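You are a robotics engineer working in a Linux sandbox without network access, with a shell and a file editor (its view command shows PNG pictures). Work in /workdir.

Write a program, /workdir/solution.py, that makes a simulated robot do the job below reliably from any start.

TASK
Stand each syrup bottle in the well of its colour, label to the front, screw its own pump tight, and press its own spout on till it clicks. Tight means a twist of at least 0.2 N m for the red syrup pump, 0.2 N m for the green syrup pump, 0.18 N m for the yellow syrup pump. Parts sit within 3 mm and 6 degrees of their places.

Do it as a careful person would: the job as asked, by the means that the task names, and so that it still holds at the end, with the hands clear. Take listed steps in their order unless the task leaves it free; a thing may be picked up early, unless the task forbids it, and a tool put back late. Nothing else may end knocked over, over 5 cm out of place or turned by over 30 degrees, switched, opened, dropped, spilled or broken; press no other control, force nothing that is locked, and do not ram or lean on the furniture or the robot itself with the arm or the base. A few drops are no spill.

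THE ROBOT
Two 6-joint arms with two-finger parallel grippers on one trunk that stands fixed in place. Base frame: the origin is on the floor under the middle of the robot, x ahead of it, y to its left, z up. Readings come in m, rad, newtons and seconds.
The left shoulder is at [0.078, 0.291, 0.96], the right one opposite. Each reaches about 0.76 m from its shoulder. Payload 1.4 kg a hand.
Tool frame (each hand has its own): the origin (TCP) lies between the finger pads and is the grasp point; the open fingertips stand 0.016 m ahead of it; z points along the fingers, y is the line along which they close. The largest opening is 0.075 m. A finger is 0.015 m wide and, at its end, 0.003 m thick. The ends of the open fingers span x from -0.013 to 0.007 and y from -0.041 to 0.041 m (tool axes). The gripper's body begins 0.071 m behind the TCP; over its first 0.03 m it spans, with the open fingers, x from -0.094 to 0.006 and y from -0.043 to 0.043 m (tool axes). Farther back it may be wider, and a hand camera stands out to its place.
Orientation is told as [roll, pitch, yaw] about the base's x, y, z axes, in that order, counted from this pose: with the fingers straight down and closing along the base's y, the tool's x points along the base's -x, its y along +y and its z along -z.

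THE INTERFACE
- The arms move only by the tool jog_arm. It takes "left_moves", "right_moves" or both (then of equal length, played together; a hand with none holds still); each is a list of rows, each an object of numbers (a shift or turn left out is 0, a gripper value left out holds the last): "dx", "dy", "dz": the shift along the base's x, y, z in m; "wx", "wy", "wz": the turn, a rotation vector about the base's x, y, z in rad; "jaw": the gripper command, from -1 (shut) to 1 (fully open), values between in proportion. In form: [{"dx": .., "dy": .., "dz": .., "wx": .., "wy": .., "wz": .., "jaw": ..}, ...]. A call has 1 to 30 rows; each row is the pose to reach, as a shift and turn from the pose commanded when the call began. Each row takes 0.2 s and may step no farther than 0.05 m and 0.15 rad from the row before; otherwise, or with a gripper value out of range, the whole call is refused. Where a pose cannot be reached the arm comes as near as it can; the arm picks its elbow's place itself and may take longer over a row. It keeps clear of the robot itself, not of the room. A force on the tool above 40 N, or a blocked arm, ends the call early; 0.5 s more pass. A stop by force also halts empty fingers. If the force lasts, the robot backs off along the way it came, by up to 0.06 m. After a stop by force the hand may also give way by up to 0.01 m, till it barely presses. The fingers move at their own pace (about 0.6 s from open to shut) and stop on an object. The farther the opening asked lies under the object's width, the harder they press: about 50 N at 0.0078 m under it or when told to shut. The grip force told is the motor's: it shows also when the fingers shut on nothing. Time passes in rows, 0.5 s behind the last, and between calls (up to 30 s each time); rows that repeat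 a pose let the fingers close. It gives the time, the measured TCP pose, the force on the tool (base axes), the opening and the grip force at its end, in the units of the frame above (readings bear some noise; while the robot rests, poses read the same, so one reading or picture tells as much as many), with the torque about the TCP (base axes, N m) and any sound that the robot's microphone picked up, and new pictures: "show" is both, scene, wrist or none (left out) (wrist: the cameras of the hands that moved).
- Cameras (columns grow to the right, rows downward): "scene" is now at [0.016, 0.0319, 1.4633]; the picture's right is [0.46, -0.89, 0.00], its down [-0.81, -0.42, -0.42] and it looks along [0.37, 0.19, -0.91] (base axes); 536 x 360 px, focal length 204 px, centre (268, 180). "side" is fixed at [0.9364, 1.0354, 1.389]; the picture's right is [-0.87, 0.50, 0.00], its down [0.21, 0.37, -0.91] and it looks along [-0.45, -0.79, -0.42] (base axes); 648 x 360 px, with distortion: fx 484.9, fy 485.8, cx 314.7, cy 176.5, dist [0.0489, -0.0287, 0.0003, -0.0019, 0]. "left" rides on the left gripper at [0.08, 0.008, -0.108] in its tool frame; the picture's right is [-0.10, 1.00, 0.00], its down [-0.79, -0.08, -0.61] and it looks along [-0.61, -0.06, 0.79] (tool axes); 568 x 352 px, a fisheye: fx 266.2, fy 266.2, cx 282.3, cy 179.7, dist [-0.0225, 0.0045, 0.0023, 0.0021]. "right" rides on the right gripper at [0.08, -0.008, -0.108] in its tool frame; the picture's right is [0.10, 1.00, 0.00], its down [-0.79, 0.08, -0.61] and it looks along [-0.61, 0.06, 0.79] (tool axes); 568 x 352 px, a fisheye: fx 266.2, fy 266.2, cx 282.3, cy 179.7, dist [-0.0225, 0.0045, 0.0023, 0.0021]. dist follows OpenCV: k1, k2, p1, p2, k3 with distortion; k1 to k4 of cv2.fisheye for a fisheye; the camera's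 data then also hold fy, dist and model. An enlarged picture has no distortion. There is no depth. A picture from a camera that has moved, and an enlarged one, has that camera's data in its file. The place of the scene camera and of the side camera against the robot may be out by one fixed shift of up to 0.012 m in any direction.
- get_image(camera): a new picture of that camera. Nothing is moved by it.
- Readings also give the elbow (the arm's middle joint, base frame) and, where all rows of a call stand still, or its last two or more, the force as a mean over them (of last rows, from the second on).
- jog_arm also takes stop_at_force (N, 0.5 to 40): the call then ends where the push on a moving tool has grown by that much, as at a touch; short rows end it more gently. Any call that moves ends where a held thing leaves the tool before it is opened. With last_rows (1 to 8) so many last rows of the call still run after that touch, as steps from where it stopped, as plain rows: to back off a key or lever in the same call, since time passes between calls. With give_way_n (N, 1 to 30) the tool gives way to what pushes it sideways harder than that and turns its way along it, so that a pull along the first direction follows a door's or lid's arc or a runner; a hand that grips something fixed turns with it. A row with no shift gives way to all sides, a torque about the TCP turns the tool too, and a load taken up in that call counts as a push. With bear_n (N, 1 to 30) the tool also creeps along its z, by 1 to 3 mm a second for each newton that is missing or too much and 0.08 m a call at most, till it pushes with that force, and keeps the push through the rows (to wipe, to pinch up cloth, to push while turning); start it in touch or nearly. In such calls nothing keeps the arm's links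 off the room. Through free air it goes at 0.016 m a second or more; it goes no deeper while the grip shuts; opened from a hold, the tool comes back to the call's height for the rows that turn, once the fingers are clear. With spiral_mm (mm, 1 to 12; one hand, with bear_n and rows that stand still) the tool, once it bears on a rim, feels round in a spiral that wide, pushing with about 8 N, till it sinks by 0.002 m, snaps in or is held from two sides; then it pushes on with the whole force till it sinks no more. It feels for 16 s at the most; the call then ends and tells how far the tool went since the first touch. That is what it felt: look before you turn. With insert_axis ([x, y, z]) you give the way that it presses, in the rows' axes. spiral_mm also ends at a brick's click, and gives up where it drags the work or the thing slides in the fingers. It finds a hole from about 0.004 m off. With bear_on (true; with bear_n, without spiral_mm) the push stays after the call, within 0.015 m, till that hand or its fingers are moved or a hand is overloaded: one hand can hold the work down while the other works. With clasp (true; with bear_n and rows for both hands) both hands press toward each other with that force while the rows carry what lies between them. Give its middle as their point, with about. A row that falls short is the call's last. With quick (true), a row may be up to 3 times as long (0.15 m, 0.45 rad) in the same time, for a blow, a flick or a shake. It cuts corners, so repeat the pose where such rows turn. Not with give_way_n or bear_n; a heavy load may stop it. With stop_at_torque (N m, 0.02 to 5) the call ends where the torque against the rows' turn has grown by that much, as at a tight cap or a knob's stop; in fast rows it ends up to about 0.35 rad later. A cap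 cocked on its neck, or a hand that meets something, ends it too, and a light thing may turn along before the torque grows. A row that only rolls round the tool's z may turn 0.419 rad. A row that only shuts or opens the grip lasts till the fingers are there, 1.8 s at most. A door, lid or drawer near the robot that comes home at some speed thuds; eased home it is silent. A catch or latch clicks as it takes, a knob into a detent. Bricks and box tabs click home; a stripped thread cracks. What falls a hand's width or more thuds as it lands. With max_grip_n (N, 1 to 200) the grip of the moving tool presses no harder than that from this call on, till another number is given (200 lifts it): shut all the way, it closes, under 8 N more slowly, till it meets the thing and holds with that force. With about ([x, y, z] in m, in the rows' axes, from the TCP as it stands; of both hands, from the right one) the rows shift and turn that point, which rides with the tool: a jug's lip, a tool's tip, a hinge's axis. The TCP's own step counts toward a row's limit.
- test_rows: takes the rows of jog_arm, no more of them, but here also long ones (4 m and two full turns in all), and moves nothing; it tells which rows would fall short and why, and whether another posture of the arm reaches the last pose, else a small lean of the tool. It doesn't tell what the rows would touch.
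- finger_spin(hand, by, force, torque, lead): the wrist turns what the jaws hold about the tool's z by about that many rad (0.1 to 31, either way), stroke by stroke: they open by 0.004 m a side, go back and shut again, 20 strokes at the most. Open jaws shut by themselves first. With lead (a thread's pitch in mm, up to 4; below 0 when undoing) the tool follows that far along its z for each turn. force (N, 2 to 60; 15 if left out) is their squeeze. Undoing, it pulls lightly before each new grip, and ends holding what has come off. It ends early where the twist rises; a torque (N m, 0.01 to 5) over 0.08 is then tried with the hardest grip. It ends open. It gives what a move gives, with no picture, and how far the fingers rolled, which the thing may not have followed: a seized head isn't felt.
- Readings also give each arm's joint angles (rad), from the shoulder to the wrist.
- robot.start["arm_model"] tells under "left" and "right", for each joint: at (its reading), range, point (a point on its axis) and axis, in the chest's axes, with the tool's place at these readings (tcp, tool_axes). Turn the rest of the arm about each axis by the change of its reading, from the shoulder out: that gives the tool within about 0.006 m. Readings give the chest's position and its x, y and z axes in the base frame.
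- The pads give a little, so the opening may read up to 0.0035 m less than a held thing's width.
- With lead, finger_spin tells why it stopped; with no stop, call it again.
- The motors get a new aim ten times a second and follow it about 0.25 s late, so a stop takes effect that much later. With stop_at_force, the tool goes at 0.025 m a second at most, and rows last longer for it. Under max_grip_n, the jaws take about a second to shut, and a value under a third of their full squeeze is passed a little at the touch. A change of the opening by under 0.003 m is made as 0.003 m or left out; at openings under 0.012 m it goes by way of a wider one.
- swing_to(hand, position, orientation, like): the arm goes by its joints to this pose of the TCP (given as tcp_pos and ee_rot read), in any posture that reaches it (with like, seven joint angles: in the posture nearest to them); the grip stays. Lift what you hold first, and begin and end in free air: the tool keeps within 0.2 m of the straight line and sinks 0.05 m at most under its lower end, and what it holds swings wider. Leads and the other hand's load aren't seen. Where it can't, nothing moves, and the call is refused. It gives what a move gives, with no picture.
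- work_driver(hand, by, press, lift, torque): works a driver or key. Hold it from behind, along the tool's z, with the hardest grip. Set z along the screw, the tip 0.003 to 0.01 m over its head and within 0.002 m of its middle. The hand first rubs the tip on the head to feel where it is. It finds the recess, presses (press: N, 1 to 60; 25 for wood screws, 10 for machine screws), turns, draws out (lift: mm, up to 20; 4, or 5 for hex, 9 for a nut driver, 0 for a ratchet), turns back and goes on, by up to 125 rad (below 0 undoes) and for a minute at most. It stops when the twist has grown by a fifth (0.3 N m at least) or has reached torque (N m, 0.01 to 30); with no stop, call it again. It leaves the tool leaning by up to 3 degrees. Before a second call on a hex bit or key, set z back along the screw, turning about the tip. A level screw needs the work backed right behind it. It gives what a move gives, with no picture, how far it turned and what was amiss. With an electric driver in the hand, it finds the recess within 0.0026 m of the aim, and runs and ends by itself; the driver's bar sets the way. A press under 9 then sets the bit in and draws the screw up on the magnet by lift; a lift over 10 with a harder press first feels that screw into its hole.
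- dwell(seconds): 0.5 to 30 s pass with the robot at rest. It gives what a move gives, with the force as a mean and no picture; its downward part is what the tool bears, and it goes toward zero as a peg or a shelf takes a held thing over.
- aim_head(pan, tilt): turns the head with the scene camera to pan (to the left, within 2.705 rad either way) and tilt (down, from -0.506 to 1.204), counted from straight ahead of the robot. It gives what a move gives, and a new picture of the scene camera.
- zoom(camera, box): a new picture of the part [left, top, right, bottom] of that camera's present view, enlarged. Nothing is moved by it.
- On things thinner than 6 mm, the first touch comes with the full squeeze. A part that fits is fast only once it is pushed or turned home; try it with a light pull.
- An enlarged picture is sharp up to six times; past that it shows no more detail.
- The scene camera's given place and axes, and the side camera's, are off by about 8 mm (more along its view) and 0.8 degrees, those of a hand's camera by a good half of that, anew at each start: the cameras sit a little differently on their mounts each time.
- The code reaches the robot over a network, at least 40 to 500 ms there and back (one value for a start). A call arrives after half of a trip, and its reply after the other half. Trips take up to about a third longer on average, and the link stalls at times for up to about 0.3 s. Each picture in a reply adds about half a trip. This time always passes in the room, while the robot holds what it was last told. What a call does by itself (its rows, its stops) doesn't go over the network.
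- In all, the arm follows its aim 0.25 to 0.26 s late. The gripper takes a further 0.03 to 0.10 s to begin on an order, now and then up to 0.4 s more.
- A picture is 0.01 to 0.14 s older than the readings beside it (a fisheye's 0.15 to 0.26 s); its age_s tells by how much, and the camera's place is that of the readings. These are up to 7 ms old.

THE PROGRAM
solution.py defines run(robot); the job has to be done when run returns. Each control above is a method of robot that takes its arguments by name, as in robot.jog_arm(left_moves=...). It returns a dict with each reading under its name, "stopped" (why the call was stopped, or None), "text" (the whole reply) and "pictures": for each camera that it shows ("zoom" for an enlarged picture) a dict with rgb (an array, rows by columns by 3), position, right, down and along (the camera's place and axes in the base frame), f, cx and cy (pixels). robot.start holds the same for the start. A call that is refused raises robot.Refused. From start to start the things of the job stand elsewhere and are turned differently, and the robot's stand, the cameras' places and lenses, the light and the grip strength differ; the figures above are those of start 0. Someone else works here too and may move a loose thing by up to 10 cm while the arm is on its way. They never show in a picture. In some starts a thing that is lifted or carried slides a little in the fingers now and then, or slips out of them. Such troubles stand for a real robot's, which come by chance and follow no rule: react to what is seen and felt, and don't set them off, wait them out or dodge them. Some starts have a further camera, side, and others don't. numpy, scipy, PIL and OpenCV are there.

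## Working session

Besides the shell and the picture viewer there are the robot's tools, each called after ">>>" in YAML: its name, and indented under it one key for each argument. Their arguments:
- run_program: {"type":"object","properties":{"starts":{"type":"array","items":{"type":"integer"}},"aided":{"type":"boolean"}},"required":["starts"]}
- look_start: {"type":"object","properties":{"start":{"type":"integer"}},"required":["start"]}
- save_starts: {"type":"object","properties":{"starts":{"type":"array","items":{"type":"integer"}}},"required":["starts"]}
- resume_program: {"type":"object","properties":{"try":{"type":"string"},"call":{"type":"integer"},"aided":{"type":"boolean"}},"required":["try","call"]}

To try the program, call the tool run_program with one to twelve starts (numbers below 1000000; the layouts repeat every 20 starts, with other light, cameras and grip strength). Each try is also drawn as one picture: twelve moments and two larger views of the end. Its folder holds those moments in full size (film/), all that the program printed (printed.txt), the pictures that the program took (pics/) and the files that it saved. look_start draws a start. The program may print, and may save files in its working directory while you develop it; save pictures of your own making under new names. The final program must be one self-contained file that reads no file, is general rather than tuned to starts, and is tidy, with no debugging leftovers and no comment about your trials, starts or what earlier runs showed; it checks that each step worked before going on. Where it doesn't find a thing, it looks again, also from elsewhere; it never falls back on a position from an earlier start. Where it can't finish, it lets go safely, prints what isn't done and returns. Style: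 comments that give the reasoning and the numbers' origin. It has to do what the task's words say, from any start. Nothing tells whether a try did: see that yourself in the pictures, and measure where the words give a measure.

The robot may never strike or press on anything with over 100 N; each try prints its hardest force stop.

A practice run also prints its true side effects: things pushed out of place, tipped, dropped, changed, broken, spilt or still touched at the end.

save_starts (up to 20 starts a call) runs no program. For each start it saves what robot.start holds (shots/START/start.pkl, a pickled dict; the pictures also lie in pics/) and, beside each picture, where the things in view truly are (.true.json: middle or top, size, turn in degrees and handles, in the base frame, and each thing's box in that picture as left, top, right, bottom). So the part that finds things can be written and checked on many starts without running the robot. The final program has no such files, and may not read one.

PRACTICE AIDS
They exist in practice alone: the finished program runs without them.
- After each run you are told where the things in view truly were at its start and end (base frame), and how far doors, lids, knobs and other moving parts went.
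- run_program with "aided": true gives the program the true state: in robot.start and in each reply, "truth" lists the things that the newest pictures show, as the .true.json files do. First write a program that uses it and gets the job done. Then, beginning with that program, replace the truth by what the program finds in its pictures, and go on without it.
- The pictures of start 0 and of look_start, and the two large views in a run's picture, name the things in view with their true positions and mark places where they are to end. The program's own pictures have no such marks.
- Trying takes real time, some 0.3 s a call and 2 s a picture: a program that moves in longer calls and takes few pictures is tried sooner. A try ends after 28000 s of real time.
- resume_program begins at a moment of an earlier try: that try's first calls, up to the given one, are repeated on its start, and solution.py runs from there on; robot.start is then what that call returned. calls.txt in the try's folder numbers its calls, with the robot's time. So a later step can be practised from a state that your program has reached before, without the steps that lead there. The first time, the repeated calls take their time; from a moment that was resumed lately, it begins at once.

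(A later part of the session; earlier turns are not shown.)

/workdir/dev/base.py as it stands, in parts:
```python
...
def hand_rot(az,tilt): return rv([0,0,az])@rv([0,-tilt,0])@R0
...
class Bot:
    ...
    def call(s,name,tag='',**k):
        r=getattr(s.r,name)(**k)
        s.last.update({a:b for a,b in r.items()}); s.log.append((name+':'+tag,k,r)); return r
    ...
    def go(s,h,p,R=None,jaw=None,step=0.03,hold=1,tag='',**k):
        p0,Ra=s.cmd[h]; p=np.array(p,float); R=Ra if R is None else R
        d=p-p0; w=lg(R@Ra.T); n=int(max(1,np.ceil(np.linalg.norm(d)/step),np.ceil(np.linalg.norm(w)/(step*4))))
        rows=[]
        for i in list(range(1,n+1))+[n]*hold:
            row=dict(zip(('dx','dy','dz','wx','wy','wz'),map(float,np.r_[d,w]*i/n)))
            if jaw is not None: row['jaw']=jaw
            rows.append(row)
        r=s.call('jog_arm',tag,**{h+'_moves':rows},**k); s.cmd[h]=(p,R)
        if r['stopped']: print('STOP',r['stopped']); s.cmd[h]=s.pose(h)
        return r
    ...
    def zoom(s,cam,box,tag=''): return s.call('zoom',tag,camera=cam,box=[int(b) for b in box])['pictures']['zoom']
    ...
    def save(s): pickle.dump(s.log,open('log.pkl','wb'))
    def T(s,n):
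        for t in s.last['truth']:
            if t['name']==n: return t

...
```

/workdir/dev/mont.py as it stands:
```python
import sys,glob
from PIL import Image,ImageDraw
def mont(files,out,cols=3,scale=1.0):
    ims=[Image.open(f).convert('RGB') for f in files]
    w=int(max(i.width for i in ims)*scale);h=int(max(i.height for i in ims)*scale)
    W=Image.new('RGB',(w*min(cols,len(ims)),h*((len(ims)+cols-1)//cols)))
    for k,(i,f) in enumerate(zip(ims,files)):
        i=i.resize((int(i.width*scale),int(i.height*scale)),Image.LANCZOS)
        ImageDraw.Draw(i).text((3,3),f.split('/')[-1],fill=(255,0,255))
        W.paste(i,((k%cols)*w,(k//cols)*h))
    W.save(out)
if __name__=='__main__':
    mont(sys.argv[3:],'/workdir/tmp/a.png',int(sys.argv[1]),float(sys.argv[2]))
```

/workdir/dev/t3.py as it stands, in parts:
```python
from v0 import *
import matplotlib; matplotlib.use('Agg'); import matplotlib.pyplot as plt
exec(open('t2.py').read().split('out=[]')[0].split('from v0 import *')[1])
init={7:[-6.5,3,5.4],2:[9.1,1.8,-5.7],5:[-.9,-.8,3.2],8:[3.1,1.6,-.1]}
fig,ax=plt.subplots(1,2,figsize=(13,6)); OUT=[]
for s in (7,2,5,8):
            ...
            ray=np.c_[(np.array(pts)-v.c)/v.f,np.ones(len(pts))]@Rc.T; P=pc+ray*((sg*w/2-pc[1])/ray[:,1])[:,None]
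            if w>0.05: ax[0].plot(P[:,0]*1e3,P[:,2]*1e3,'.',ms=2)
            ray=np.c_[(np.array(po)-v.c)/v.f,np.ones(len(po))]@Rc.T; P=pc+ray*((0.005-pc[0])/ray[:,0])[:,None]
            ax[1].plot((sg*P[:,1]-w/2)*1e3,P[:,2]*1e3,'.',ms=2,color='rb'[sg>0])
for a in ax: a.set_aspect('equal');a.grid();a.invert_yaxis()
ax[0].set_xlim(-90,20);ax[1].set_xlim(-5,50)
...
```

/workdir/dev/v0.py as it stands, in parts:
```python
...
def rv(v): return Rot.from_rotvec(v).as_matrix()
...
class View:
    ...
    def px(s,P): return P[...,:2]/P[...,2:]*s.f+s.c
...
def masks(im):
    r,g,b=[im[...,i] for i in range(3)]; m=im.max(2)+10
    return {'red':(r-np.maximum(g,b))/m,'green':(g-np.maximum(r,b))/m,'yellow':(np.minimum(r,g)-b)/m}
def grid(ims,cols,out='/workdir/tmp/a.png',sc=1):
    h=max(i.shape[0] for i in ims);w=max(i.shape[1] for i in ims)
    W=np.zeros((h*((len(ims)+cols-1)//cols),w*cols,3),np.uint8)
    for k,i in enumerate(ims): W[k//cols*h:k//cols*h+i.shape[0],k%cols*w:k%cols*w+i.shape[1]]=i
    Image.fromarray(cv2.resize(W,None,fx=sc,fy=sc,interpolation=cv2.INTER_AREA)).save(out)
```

View /workdir/tmp/a.png

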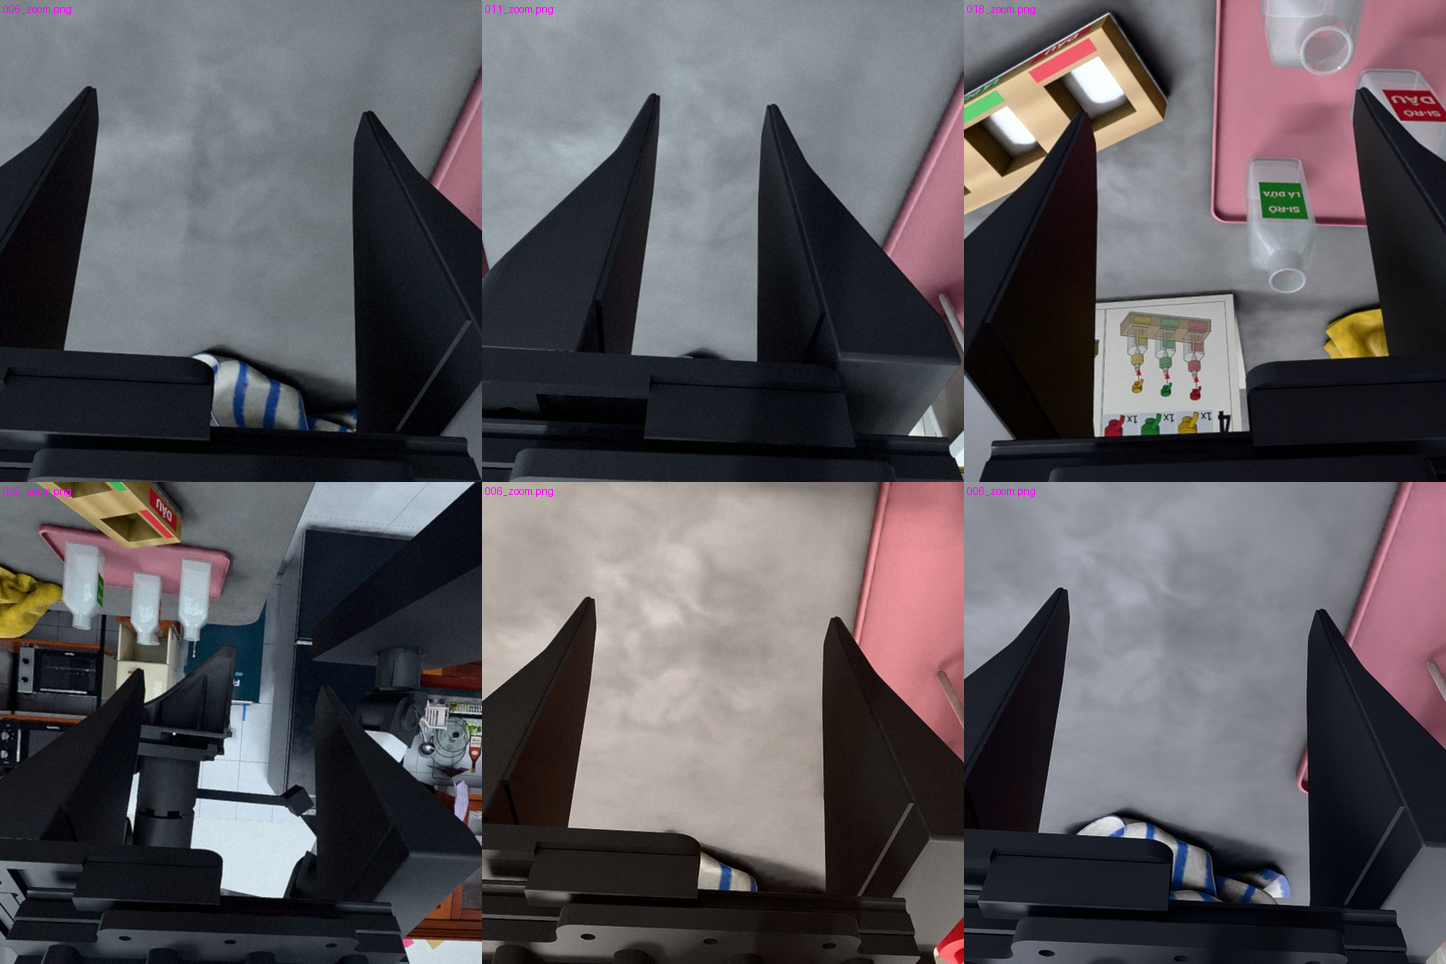

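```bash
cd /workdir/dev; python3 - <<'E'
s=open('t3.py').read()
s=s.replace("import matplotlib; matplotlib.use('Agg'); import matplotlib.pyplot as plt\n","")
s=s.replace("fig,ax=plt.subplots(1,2,figsize=(13,6)); OUT=[]","""C=np.full((520,1000,3),255,np.uint8)
def pl(x,z,x0,col):
    for a,b in zip(x,z): cv2.circle(C,(int(x0+a*6),int(390+b*6)),1,col,-1)
for x0,rg in((520,range(-80,11,10)),(680,range(0,51,10))):
    for x in rg: cv2.line(C,(x0+x*6,0),(x0+x*6,519),(220,220,220)); cv2.putText(C,str(x),(x0+x*6-8,12),0,.35,(0,0,0))
for z in range(-60,21,10): cv2.line(C,(0,390+z*6),(999,390+z*6),(220,220,220)); cv2.putText(C,str(z),(2,390+z*6),0,.35,(0,0,0))""")
s=s.replace("ax[0].plot(P[:,0]*1e3,P[:,2]*1e3,'.',ms=2)","pl(P[:,0]*1e3,P[:,2]*1e3,520,(255*(sg<0),0,255*(sg>0)))")
s=s.replace("ax[1].plot((sg*P[:,1]-w/2)*1e3,P[:,2]*1e3,'.',ms=2,color='rb'[sg>0])","pl((sg*P[:,1]-w/2)*1e3,P[:,2]*1e3,680,(255*(sg<0),0,255*(sg>0)))")
s=s.split('for a in ax')[0]+"Image.fromarray(C).save('../tmp/a.png')\n"
open('t3.py','w').write(s)
E
python3 t3.py
```

```text
7 [-7.   2.6  5.3] roll -0.04 delta 1.60 [0.6 0.6 0.1 0.4]
2 [ 8.4  1.  -5.2] roll 0.24 delta 1.63 [0.  0.1 0.1 0.1]
5 [-1.5 -1.6  3.5] roll 0.21 delta 1.68 [8.  0.1 0.2 0.2]
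8 [ 2.5  2.4 -0.6] roll 0.19 delta 1.70 [0.1 0.1 0.1 0.2]
```

View /workdir/tmp/a.png

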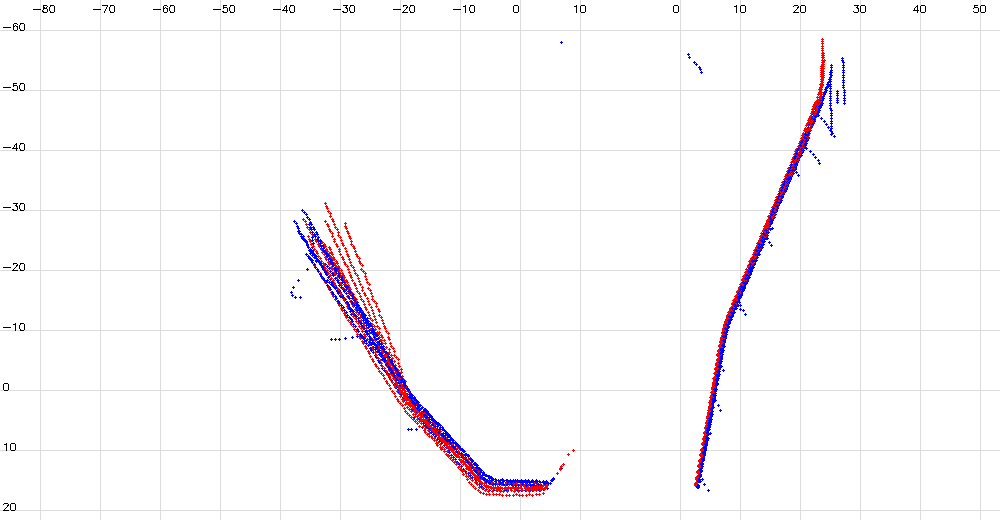

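```bash
cd /workdir/dev; cat > t4.py <<'E'
from v0 import *
import json
def load(run,n):
    j=json.load(open(f'../runs/{run}/pics/{n}.json')); j['rgb']=np.array(Image.open(f'../runs/{run}/pics/{n}.png').convert('RGB')); return View(j)
def rectify(v,R,t,o,u,w,xr,zr,k=5):
    X,Z=np.meshgrid(np.arange(xr[0],xr[1],1/k),np.arange(zr[1],zr[0],-1/k))
    P=(np.array(o)+X[...,None]*1e-3*np.array(u)+Z[...,None]*1e-3*np.array(w))@R.T+t; q=v.px(P).astype('f')
    im=cv2.remap(v.rgb,q[...,0],q[...,1],cv2.INTER_CUBIC)
    for x in range(xr[0],xr[1],10): c=(x-xr[0])*k; cv2.line(im,(c,0),(c,8),(255,255,0)); cv2.putText(im,str(x),(c-8,20),0,0.35,(255,255,0))
    for z in range(zr[0],zr[1],10): c=(zr[1]-z)*k; cv2.line(im,(0,c),(8,c),(255,255,0)); cv2.putText(im,str(z),(10,c+4),0,0.35,(255,255,0))
    return im
if __name__=='__main__':
    ims=[]
    v=load('005_start7','029_zoom')
    m=(masks(v.im)['yellow']>0.5).astype(np.uint8); m[:,:240]=0; m[320:]=0
    c=max(cv2.findContours(m,0,1)[0],key=cv2.contourArea); q=cv2.approxPolyDP(c,5,True)[:,0].astype(float); print(q)
    q=q[np.argsort(q[:,1])]; q=np.vstack([sorted(q[:2],key=lambda a:a[0]),sorted(q[2:],key=lambda a:a[0])])
    Rb=rv([0,0,-96*D]); pb=np.array([0.386,0.348,0.734]); R=v.R.T@Rb; t=v.R.T@(pb-v.p)
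    def f(x):
        P=np.array([[a*0.018,-0.024,0.055+b*x[6]] for b in(-1,1) for a in(1,-1)]); return np.r_[(v.px(P@(rv(x[:3])@R).T+t+x[3:6])-q).ravel(),x[:3]*10]
    r=least_squares(f,[0,0,0,0,0,0,0.018]); print(r.x,r.fun)
    R=rv(r.x[:3])@R;t=t+r.x[3:6]
    ims.append(rectify(v,R,t,[0,-0.024,0],[1,0,0],[0,0,1],(-40,40),(-10,130)))
    ims.append(rectify(v,R,t,[0,0,0],[1,0,0],[0,0,1],(-40,40),(-10,130)))
    v=load('005_start7','040_zoom'); R=v.R.T; t=-v.R.T@v.p
    ims.append(rectify(v,R,t,[0.488,-0.176,0.734],[-1,0,0],[0,0,1],(-40,40),(10,150)))
    v=load('004_start7','056_zoom'); R=v.R.T; t=-v.R.T@v.p
    ims.append(rectify(v,R,t,[0.407,-0.181,0.734],[1,0,0],[0,0,1],(-40,40),(10,150)))
    grid(ims,4)
E
python3 t4.py
```

```text
[[358. 149.]
 [263. 155.]
 [256. 248.]
 [373. 243.]]
[-0.0494  0.0196  0.048   0.015   0.0047  0.0058  0.0233] [-0.13    0.0105  0.0909 -0.0342  0.1071  0.0005 -0.0747  0.019  -0.494   0.1955  0.4801]
```

View /workdir/tmp/a.png

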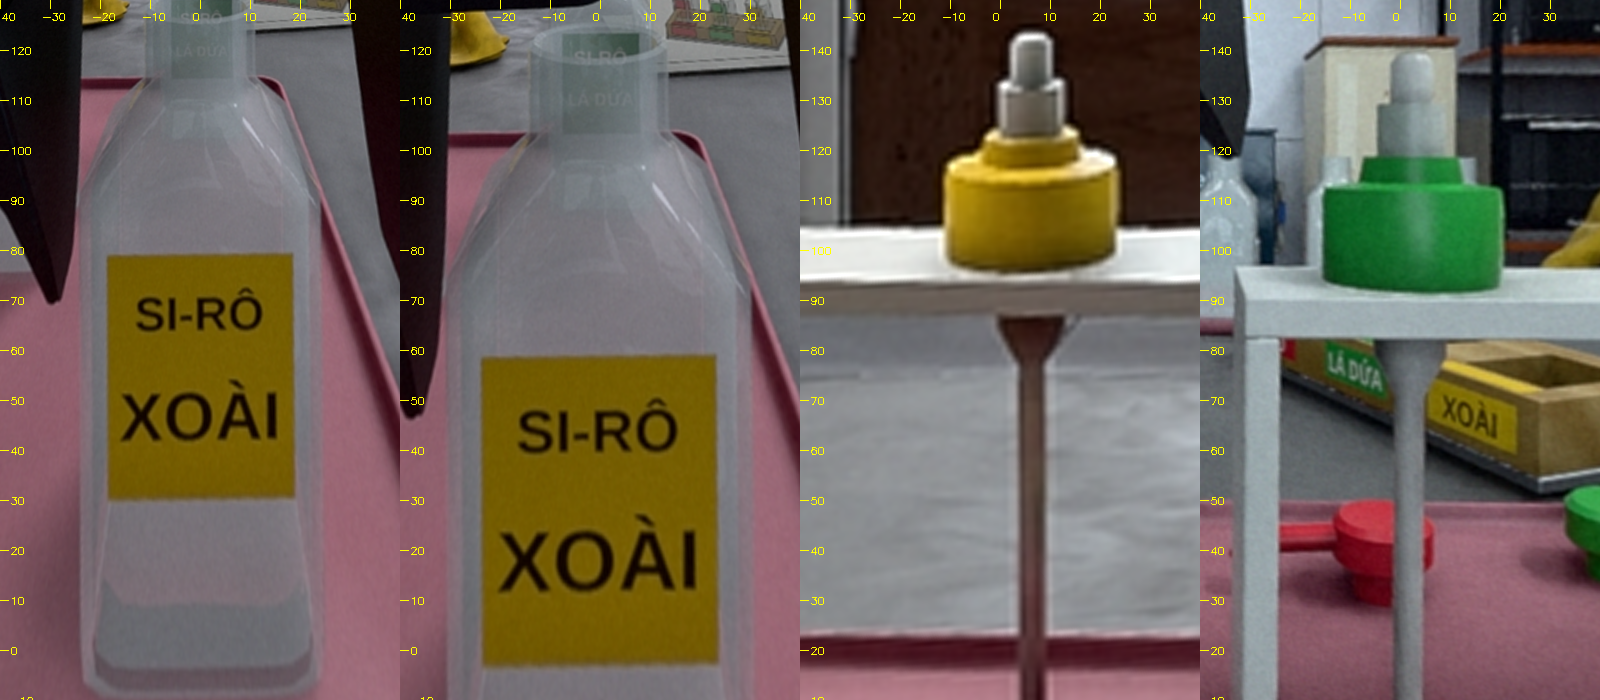

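```bash
cd /workdir; cat > dev/e5.py <<'E'
def exp(b):
    b.go('left',[0.22,0.50,1.02],hand_rot(40*D,10*D)); b.go('right',[0.22,-0.50,1.02],hand_rot(-40*D,10*D))
    p=b.call('aim_head',pan=0.2,tilt=1.0)['pictures']['scene']
    T={t['name']:t for t in b.last['truth']}
    f=p['f']; w=0.40*f; h=w*360/536
    for x0 in (268-2*w+2,266):
        for y0 in (180-2*h*0.9+2,178+2*h*0.1): b.zoom('scene',[x0,y0,x0+2*w,y0+2*h],'tile') if 0 else None
    w=0.8*f;h=w*360/536
    for x0 in (268-w+2,266):
        for y0 in (180-h*0.8,180-h*0.1): b.zoom('scene',[x0,y0,x0+w,y0+h],'tile')
    def look(h,n,z,daz,tilt,up,box):
        if n not in T: return
        c=np.array(T[n]['centre']); az=np.arctan2(c[1]-(0.3 if h=='left' else -0.3),c[0]-0.06)+daz*D
        back=np.array([np.cos(az),np.sin(az),0])*0.03
        b.go(h,np.r_[c[:2],z+up]-back,hand_rot(az,tilt*D),step=0.04); b.zoom(h,box,n)
    B=[164,10,404,250]
    look('left','red syrup bottle',0.81,0,25,0.1,B)
    look('left','red syrup bottle',0.81,-60,15,0.1,B)
    look('left','red syrup bottle',0.81,70,15,0.1,B)
    look('left','yellow syrup bottle',0.81,-90,10,0.1,B)
    look('left','yellow syrup bottle',0.81,0,25,0.1,B)
    look('left','green syrup bottle',0.81,0,25,0.1,B)
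    look('left','syrup stand',0.81,0,25,0.1,[124,0,444,240])
    b.go('left',[0.22,0.50,1.02],hand_rot(40*D,10*D),step=0.04)
    B=[194,30,374,210]
    look('right','green syrup pump',0.845,0,25,0.08,B)
    look('right','red syrup pump',0.845,0,30,0.08,B)
    look('right','yellow syrup pump',0.845,30,20,0.08,B)
    look('right','yellow pump spout',0.75,-30,25,0.18,[214,0,354,140])
    look('right','green pump spout',0.75,-25,25,0.18,[214,0,354,140])
    look('right','red pump spout',0.75,-25,25,0.18,[214,0,354,140])
    look('right','red pump spout',0.75,-35,25,0.06,B)
    look('right','red pump spout',0.75,-35,25,0.18,[214,0,354,140])
E
cat dev/base.py dev/e5.py > solution.py
```

```text
(no output)
```

>>> run_program:
  starts: [14,22,38,51,100,1008]
  aided: true

```text
start 14: the program crashed; ended at 9 s after 10 calls; force stops 0; side effects: none; picture: runs/008_start14/film.png
truly, at the start (base frame, m): syrup stand middle [0.497, 0.172, 0.749], turned -100.0 degrees; red syrup bottle middle [0.475, 0.461, 0.794], turned -175.0 degrees; green syrup bottle middle [0.549, 0.389, 0.794], turned -86.0 degrees; yellow syrup bottle middle [0.379, 0.378, 0.794], turned -86.0 degrees; red syrup pump middle [0.584, -0.123, 0.807], turned -87.0 degrees; red pump spout middle [0.407, -0.048, 0.745], turned -87.0 degrees; green syrup pump middle [0.414, -0.132, 0.807], turned -87.0 degrees; green pump spout middle [0.499, -0.049, 0.745], turned 72.0 degrees; yellow syrup pump middle [0.499, -0.127, 0.807], turned -87.0 degrees; yellow pump spout middle [0.577, -0.039, 0.745], turned -87.0 degrees; syrup bottle tray middle [0.462, 0.424, 0.735], turned -86.0 degrees; syrup pump tray middle [0.497, -0.085, 0.781], turned -87.0 degrees
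truly, at the end (base frame, m): syrup stand middle [0.497, 0.172, 0.749], turned -100.0 degrees; red syrup bottle middle [0.475, 0.461, 0.794], turned -175.0 degrees; green syrup bottle middle [0.549, 0.389, 0.794], turned -86.0 degrees; yellow syrup bottle middle [0.379, 0.378, 0.794], turned -86.0 degrees; red syrup pump middle [0.584, -0.123, 0.807], turned -87.0 degrees; red pump spout middle [0.407, -0.048, 0.745], turned -87.0 degrees; green syrup pump middle [0.414, -0.132, 0.807], turned -87.0 degrees; green pump spout middle [0.499, -0.049, 0.745], turned 72.0 degrees; yellow syrup pump middle [0.499, -0.127, 0.807], turned -87.0 degrees; yellow pump spout middle [0.577, -0.039, 0.745], turned -87.0 degrees; syrup bottle tray middle [0.462, 0.424, 0.735], turned -86.0 degrees; small yellow t-shirt middle [0.787, 0.548, 0.764], its own corners (two of the hem, then the upper outer ends) [[0.717, 0.548, 0.732], [0.774, 0.548, 0.731], [0.815, 0.455, 0.731], [0.727, 0.63, 0.735]], the middle of its top edge [0.878, 0.542, 0.732], 21% lying open
Traceback (most recent call last):
  File "solution.py", line 40, in run
    try: exp(b)
         ~~~^^^
  File "solution.py", line 61, in exp
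    look('left','red syrup bottle',0.81,-60,15,0.1,B)
    ~~~~^^^^^^^^^^^^^^^^^^^^^^^^^^^^^^^^^^^^^^^^^^^^^
  File "solution.py", line 58, in look
    b.go(h,np.r_[c[:2],z+up]-back,hand_rot(az,tilt*D),step=0.04); b.zoom(h,box,n)
    ~~~~^^^^^^^^^^^^^^^^^^^^^^^^^^^^^^^^^^^^^^^^^^^^^^^^^^^^^^^^
  File "solution.py", line 26, in go
    r=s.call('jog_arm',tag,**{h+'_moves':rows},**k); s.cmd[h]=(p,R)
  File "solution.py", line 15, in call
    r=getattr(s.r,name)(**k)
Refused: row 1 steps farther than a row can; nothing moved

start 22: the program crashed; ended at 11 s after 10 calls; force stops 0; side effects: none; picture: runs/008_start22/film.png
truly, at the start (base frame, m): syrup stand middle [0.493, 0.066, 0.749], turned -119.0 degrees; red syrup bottle middle [0.478, 0.369, 0.794], turned -101.0 degrees; green syrup bottle middle [0.547, 0.274, 0.794], turned -101.0 degrees; yellow syrup bottle middle [0.38, 0.306, 0.794], turned -101.0 degrees; red syrup pump middle [0.568, -0.222, 0.807], turned -86.0 degrees; red pump spout middle [0.389, -0.152, 0.745], turned -86.0 degrees; green syrup pump middle [0.398, -0.236, 0.807], turned -86.0 degrees; green pump spout middle [0.474, -0.145, 0.745], turned -86.0 degrees; yellow syrup pump middle [0.483, -0.229, 0.807], turned -86.0 degrees; yellow pump spout middle [0.559, -0.139, 0.745], turned -86.0 degrees; syrup bottle tray middle [0.471, 0.329, 0.735], turned -101.0 degrees; syrup pump tray middle [0.48, -0.187, 0.781], turned -86.0 degrees
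truly, at the end (base frame, m): syrup stand middle [0.493, 0.066, 0.749], turned -119.0 degrees; red syrup bottle middle [0.478, 0.369, 0.794], turned -101.0 degrees; green syrup bottle middle [0.547, 0.274, 0.794], turned -101.0 degrees; yellow syrup bottle middle [0.38, 0.306, 0.794], turned -101.0 degrees; red syrup pump middle [0.568, -0.222, 0.807], turned -86.0 degrees; red pump spout middle [0.389, -0.152, 0.745], turned -86.0 degrees; green syrup pump middle [0.398, -0.236, 0.807], turned -86.0 degrees; green pump spout middle [0.474, -0.145, 0.745], turned -86.0 degrees; yellow syrup pump middle [0.483, -0.229, 0.807], turned -86.0 degrees; yellow pump spout middle [0.559, -0.139, 0.745], turned -86.0 degrees; syrup bottle tray middle [0.471, 0.329, 0.735], turned -101.0 degrees; small yellow t-shirt middle [0.787, 0.448, 0.764], its own corners (two of the hem, then the upper outer ends) [[0.717, 0.448, 0.732], [0.774, 0.448, 0.731], [0.815, 0.355, 0.731], [0.727, 0.53, 0.735]], the middle of its top edge [0.878, 0.442, 0.732], 21% lying open
Traceback (most recent call last):
  File "solution.py", line 40, in run
    try: exp(b)
         ~~~^^^
  File "solution.py", line 61, in exp
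    look('left','red syrup bottle',0.81,-60,15,0.1,B)
    ~~~~^^^^^^^^^^^^^^^^^^^^^^^^^^^^^^^^^^^^^^^^^^^^^
  File "solution.py", line 58, in look
    b.go(h,np.r_[c[:2],z+up]-back,hand_rot(az,tilt*D),step=0.04); b.zoom(h,box,n)
    ~~~~^^^^^^^^^^^^^^^^^^^^^^^^^^^^^^^^^^^^^^^^^^^^^^^^^^^^^^^^
  File "solution.py", line 26, in go
    r=s.call('jog_arm',tag,**{h+'_moves':rows},**k); s.cmd[h]=(p,R)
  File "solution.py", line 15, in call
    r=getattr(s.r,name)(**k)
Refused: row 1 steps farther than a row can; nothing moved

start 38: the program crashed; ended at 10 s after 10 calls; force stops 0; side effects: none; picture: runs/008_start38/film.png
truly, at the start (base frame, m): syrup stand middle [0.483, 0.059, 0.749], turned 148.0 degrees; red syrup bottle middle [0.495, 0.352, 0.794], turned -94.0 degrees; green syrup bottle middle [0.575, 0.267, 0.794], turned -94.0 degrees; yellow syrup bottle middle [0.405, 0.278, 0.794], turned -94.0 degrees; red syrup pump middle [0.581, -0.222, 0.807], turned -93.0 degrees; red pump spout middle [0.413, -0.129, 0.745], turned -93.0 degrees; green syrup pump middle [0.412, -0.213, 0.807], turned -93.0 degrees; green pump spout middle [0.498, -0.133, 0.745], turned -93.0 degrees; yellow syrup pump middle [0.497, -0.217, 0.807], turned -93.0 degrees; yellow pump spout middle [0.583, -0.138, 0.745], turned -93.0 degrees; syrup pump tray middle [0.499, -0.175, 0.781], turned -93.0 degrees; syrup bottle tray middle [0.493, 0.312, 0.735], turned -94.0 degrees
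truly, at the end (base frame, m): syrup stand middle [0.483, 0.059, 0.749], turned 148.0 degrees; red syrup bottle middle [0.495, 0.352, 0.794], turned -94.0 degrees; green syrup bottle middle [0.575, 0.267, 0.794], turned -94.0 degrees; yellow syrup bottle middle [0.405, 0.278, 0.794], turned -94.0 degrees; red syrup pump middle [0.581, -0.222, 0.807], turned -93.0 degrees; red pump spout middle [0.413, -0.129, 0.745], turned -93.0 degrees; green syrup pump middle [0.412, -0.213, 0.807], turned -93.0 degrees; green pump spout middle [0.498, -0.133, 0.745], turned -93.0 degrees; yellow syrup pump middle [0.497, -0.217, 0.807], turned -93.0 degrees; yellow pump spout middle [0.583, -0.138, 0.745], turned -93.0 degrees; syrup bottle tray middle [0.493, 0.312, 0.735], turned -94.0 degrees; small yellow t-shirt middle [0.787, 0.448, 0.764], its own corners (two of the hem, then the upper outer ends) [[0.717, 0.448, 0.732], [0.774, 0.448, 0.731], [0.815, 0.355, 0.731], [0.727, 0.53, 0.735]], the middle of its top edge [0.878, 0.442, 0.732], 21% lying open
Traceback (most recent call last):
  File "solution.py", line 40, in run
    try: exp(b)
         ~~~^^^
  File "solution.py", line 61, in exp
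    look('left','red syrup bottle',0.81,-60,15,0.1,B)
    ~~~~^^^^^^^^^^^^^^^^^^^^^^^^^^^^^^^^^^^^^^^^^^^^^
  File "solution.py", line 58, in look
    b.go(h,np.r_[c[:2],z+up]-back,hand_rot(az,tilt*D),step=0.04); b.zoom(h,box,n)
    ~~~~^^^^^^^^^^^^^^^^^^^^^^^^^^^^^^^^^^^^^^^^^^^^^^^^^^^^^^^^
  File "solution.py", line 26, in go
    r=s.call('jog_arm',tag,**{h+'_moves':rows},**k); s.cmd[h]=(p,R)
  File "solution.py", line 15, in call
    r=getattr(s.r,name)(**k)
Refused: row 1 steps farther than a row can; nothing moved

start 51: the program crashed; ended at 11 s after 10 calls; force stops 0; side effects: none; picture: runs/008_start51/film.png
truly, at the start (base frame, m): syrup stand middle [0.388, 0.147, 0.749], turned 0.0 degrees; red syrup bottle middle [0.446, 0.401, 0.794], turned -86.0 degrees; green syrup bottle middle [0.537, 0.328, 0.794], turned -86.0 degrees; yellow syrup bottle middle [0.368, 0.315, 0.794], turned -86.0 degrees; red syrup pump middle [0.529, -0.186, 0.807], turned -93.0 degrees; red pump spout middle [0.36, -0.094, 0.745], turned -93.0 degrees; green syrup pump middle [0.359, -0.178, 0.807], turned -93.0 degrees; green pump spout middle [0.446, -0.095, 0.745], turned 149.0 degrees; yellow syrup pump middle [0.444, -0.182, 0.807], turned -93.0 degrees; yellow pump spout middle [0.53, -0.102, 0.745], turned -93.0 degrees; syrup pump tray middle [0.446, -0.14, 0.781], turned -93.0 degrees; syrup bottle tray middle [0.449, 0.361, 0.735], turned -86.0 degrees
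truly, at the end (base frame, m): syrup stand middle [0.388, 0.147, 0.749], turned 0.0 degrees; red syrup bottle middle [0.446, 0.401, 0.794], turned -86.0 degrees; green syrup bottle middle [0.537, 0.328, 0.794], turned -86.0 degrees; yellow syrup bottle middle [0.368, 0.315, 0.794], turned -86.0 degrees; red syrup pump middle [0.529, -0.186, 0.807], turned -93.0 degrees; red pump spout middle [0.36, -0.094, 0.745], turned -93.0 degrees; green syrup pump middle [0.359, -0.178, 0.807], turned -93.0 degrees; green pump spout middle [0.446, -0.095, 0.745], turned 149.0 degrees; yellow syrup pump middle [0.444, -0.182, 0.807], turned -93.0 degrees; yellow pump spout middle [0.53, -0.102, 0.745], turned -93.0 degrees; syrup bottle tray middle [0.449, 0.361, 0.735], turned -86.0 degrees; small yellow t-shirt middle [0.737, 0.498, 0.764], its own corners (two of the hem, then the upper outer ends) [[0.667, 0.498, 0.732], [0.724, 0.498, 0.731], [0.765, 0.405, 0.731], [0.677, 0.58, 0.735]], the middle of its top edge [0.828, 0.492, 0.732], 21% lying open
Traceback (most recent call last):
  File "solution.py", line 40, in run
    try: exp(b)
         ~~~^^^
  File "solution.py", line 61, in exp
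    look('left','red syrup bottle',0.81,-60,15,0.1,B)
    ~~~~^^^^^^^^^^^^^^^^^^^^^^^^^^^^^^^^^^^^^^^^^^^^^
  File "solution.py", line 58, in look
    b.go(h,np.r_[c[:2],z+up]-back,hand_rot(az,tilt*D),step=0.04); b.zoom(h,box,n)
    ~~~~^^^^^^^^^^^^^^^^^^^^^^^^^^^^^^^^^^^^^^^^^^^^^^^^^^^^^^^^
  File "solution.py", line 26, in go
    r=s.call('jog_arm',tag,**{h+'_moves':rows},**k); s.cmd[h]=(p,R)
  File "solution.py", line 15, in call
    r=getattr(s.r,name)(**k)
Refused: row 1 steps farther than a row can; nothing moved

start 100: the program crashed; ended at 14 s after 10 calls; force stops 0; side effects: none; picture: runs/008_start100/film.png
truly, at the start (base frame, m): syrup stand middle [0.437, 0.131, 0.749], turned -140.0 degrees; red syrup bottle middle [0.436, 0.424, 0.794], turned -83.0 degrees; green syrup bottle middle [0.531, 0.356, 0.794], turned -83.0 degrees; yellow syrup bottle middle [0.363, 0.334, 0.794], turned -83.0 degrees; red syrup pump middle [0.532, -0.193, 0.807], turned -90.0 degrees; red pump spout middle [0.36, -0.108, 0.745], turned -90.0 degrees; green syrup pump middle [0.362, -0.192, 0.807], turned -90.0 degrees; green pump spout middle [0.473, -0.108, 0.745], turned 173.0 degrees; yellow syrup pump middle [0.447, -0.192, 0.807], turned -90.0 degrees; yellow pump spout middle [0.53, -0.109, 0.745], turned -90.0 degrees; syrup bottle tray middle [0.442, 0.384, 0.735], turned -83.0 degrees; syrup pump tray middle [0.448, -0.15, 0.781], turned -90.0 degrees
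truly, at the end (base frame, m): syrup stand middle [0.437, 0.131, 0.749], turned -140.0 degrees; red syrup bottle middle [0.436, 0.424, 0.794], turned -83.0 degrees; green syrup bottle middle [0.531, 0.356, 0.794], turned -83.0 degrees; yellow syrup bottle middle [0.363, 0.334, 0.794], turned -83.0 degrees; red syrup pump middle [0.532, -0.193, 0.807], turned -90.0 degrees; red pump spout middle [0.36, -0.108, 0.745], turned -90.0 degrees; green syrup pump middle [0.362, -0.192, 0.807], turned -90.0 degrees; green pump spout middle [0.473, -0.108, 0.745], turned 173.0 degrees; yellow syrup pump middle [0.447, -0.192, 0.807], turned -90.0 degrees; yellow pump spout middle [0.53, -0.109, 0.745], turned -90.0 degrees; syrup bottle tray middle [0.442, 0.384, 0.735], turned -83.0 degrees; small yellow t-shirt middle [0.737, 0.498, 0.764], its own corners (two of the hem, then the upper outer ends) [[0.667, 0.498, 0.732], [0.724, 0.498, 0.731], [0.765, 0.405, 0.731], [0.677, 0.58, 0.735]], the middle of its top edge [0.828, 0.492, 0.732], 21% lying open
Traceback (most recent call last):
  File "solution.py", line 40, in run
    try: exp(b)
         ~~~^^^
  File "solution.py", line 61, in exp
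    look('left','red syrup bottle',0.81,-60,15,0.1,B)
    ~~~~^^^^^^^^^^^^^^^^^^^^^^^^^^^^^^^^^^^^^^^^^^^^^
  File "solution.py", line 58, in look
    b.go(h,np.r_[c[:2],z+up]-back,hand_rot(az,tilt*D),step=0.04); b.zoom(h,box,n)
    ~~~~^^^^^^^^^^^^^^^^^^^^^^^^^^^^^^^^^^^^^^^^^^^^^^^^^^^^^^^^
  File "solution.py", line 26, in go
    r=s.call('jog_arm',tag,**{h+'_moves':rows},**k); s.cmd[h]=(p,R)
  File "solution.py", line 15, in call
    r=getattr(s.r,name)(**k)
Refused: row 1 steps farther than a row can; nothing moved

start 1008: the program crashed; ended at 11 s after 10 calls; force stops 0; side effects: none; picture: runs/008_start1008/film.png
truly, at the start (base frame, m): syrup stand middle [0.446, 0.067, 0.749], turned 26.0 degrees; red syrup bottle middle [0.495, 0.362, 0.794], turned -85.0 degrees; green syrup bottle middle [0.586, 0.29, 0.794], turned -85.0 degrees; yellow syrup bottle middle [0.417, 0.275, 0.794], turned -85.0 degrees; red syrup pump middle [0.567, -0.211, 0.807], turned -88.0 degrees; red pump spout middle [0.392, -0.133, 0.745], turned -88.0 degrees; green syrup pump middle [0.397, -0.217, 0.807], turned -88.0 degrees; green pump spout middle [0.477, -0.13, 0.745], turned -88.0 degrees; yellow syrup pump middle [0.482, -0.214, 0.807], turned -88.0 degrees; yellow pump spout middle [0.562, -0.127, 0.745], turned -88.0 degrees; syrup pump tray middle [0.481, -0.172, 0.781], turned -88.0 degrees; syrup bottle tray middle [0.498, 0.322, 0.735], turned -85.0 degrees
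truly, at the end (base frame, m): syrup stand middle [0.446, 0.067, 0.749], turned 26.0 degrees; red syrup bottle middle [0.495, 0.362, 0.794], turned -85.0 degrees; green syrup bottle middle [0.586, 0.29, 0.794], turned -85.0 degrees; yellow syrup bottle middle [0.417, 0.275, 0.794], turned -85.0 degrees; red syrup pump middle [0.567, -0.211, 0.807], turned -88.0 degrees; red pump spout middle [0.392, -0.133, 0.745], turned -88.0 degrees; green syrup pump middle [0.397, -0.217, 0.807], turned -88.0 degrees; green pump spout middle [0.477, -0.13, 0.745], turned -88.0 degrees; yellow syrup pump middle [0.482, -0.214, 0.807], turned -88.0 degrees; yellow pump spout middle [0.562, -0.127, 0.745], turned -88.0 degrees; syrup bottle tray middle [0.498, 0.322, 0.735], turned -85.0 degrees; small yellow t-shirt middle [0.787, 0.448, 0.764], its own corners (two of the hem, then the upper outer ends) [[0.717, 0.448, 0.732], [0.774, 0.448, 0.731], [0.815, 0.355, 0.731], [0.727, 0.53, 0.735]], the middle of its top edge [0.878, 0.442, 0.732], 21% lying open; syrup bar leaflet middle [0.788, 0.063, 0.863], turned -99.0 degrees
Traceback (most recent call last):
  File "solution.py", line 40, in run
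    try: exp(b)
         ~~~^^^
  File "solution.py", line 61, in exp
    look('left','red syrup bottle',0.81,-60,15,0.1,B)
    ~~~~^^^^^^^^^^^^^^^^^^^^^^^^^^^^^^^^^^^^^^^^^^^^^
  File "solution.py", line 58, in look
    b.go(h,np.r_[c[:2],z+up]-back,hand_rot(az,tilt*D),step=0.04); b.zoom(h,box,n)
    ~~~~^^^^^^^^^^^^^^^^^^^^^^^^^^^^^^^^^^^^^^^^^^^^^^^^^^^^^^^^
  File "solution.py", line 26, in go
    r=s.call('jog_arm',tag,**{h+'_moves':rows},**k); s.cmd[h]=(p,R)
  File "solution.py", line 15, in call
    r=getattr(s.r,name)(**k)
Refused: row 1 steps farther than a row can; nothing moved
```

```bash
cd /workdir; sed -i 's|np.linalg.norm(w)/(step\*4)|np.linalg.norm(w)/min(0.14,step*4)|' dev/base.py; cat dev/base.py dev/e5.py > solution.py
```

```text
(no output)
```

>>> run_program:
  starts: [14]
  aided: true

```text
start 14: the program ran to its end; ended at 45 s after 38 calls; force stops 0; side effects: none; picture: runs/009_start14/film.png
truly, at the start (base frame, m): syrup stand middle [0.497, 0.172, 0.749], turned -100.0 degrees; red syrup bottle middle [0.475, 0.461, 0.794], turned -175.0 degrees; green syrup bottle middle [0.549, 0.389, 0.794], turned -86.0 degrees; yellow syrup bottle middle [0.379, 0.378, 0.794], turned -86.0 degrees; red syrup pump middle [0.584, -0.123, 0.807], turned -87.0 degrees; red pump spout middle [0.407, -0.048, 0.745], turned -87.0 degrees; green syrup pump middle [0.414, -0.132, 0.807], turned -87.0 degrees; green pump spout middle [0.499, -0.049, 0.745], turned 72.0 degrees; yellow syrup pump middle [0.499, -0.127, 0.807], turned -87.0 degrees; yellow pump spout middle [0.577, -0.039, 0.745], turned -87.0 degrees; syrup bottle tray middle [0.462, 0.424, 0.735], turned -86.0 degrees; syrup pump tray middle [0.497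, -0.085, 0.781], turned -87.0 degrees
truly, at the end (base frame, m): syrup stand middle [0.497, 0.172, 0.749], turned -100.0 degrees; red syrup bottle middle [0.475, 0.461, 0.794], turned -175.0 degrees; green syrup bottle middle [0.549, 0.389, 0.794], turned -86.0 degrees; yellow syrup bottle middle [0.379, 0.378, 0.794], turned -86.0 degrees; red syrup pump middle [0.584, -0.123, 0.807], turned -87.0 degrees; red pump spout middle [0.407, -0.048, 0.745], turned -87.0 degrees; green syrup pump middle [0.414, -0.132, 0.807], turned -87.0 degrees; green pump spout middle [0.499, -0.049, 0.745], turned 72.0 degrees; yellow syrup pump middle [0.499, -0.127, 0.807], turned -87.0 degrees; yellow pump spout middle [0.577, -0.039, 0.745], turned -87.0 degrees; syrup pump tray middle [0.497, -0.085, 0.781], turned -87.0 degrees; syrup bottle tray middle [0.462, 0.424, 0.735], turned -86.0 degrees
```

```bash
cd /workdir; python3 dev/mont.py 4 0.7 $(ls runs/009_start14/pics/*zoom.png | sed -n '1,16p')
```

```text
(no output)
```

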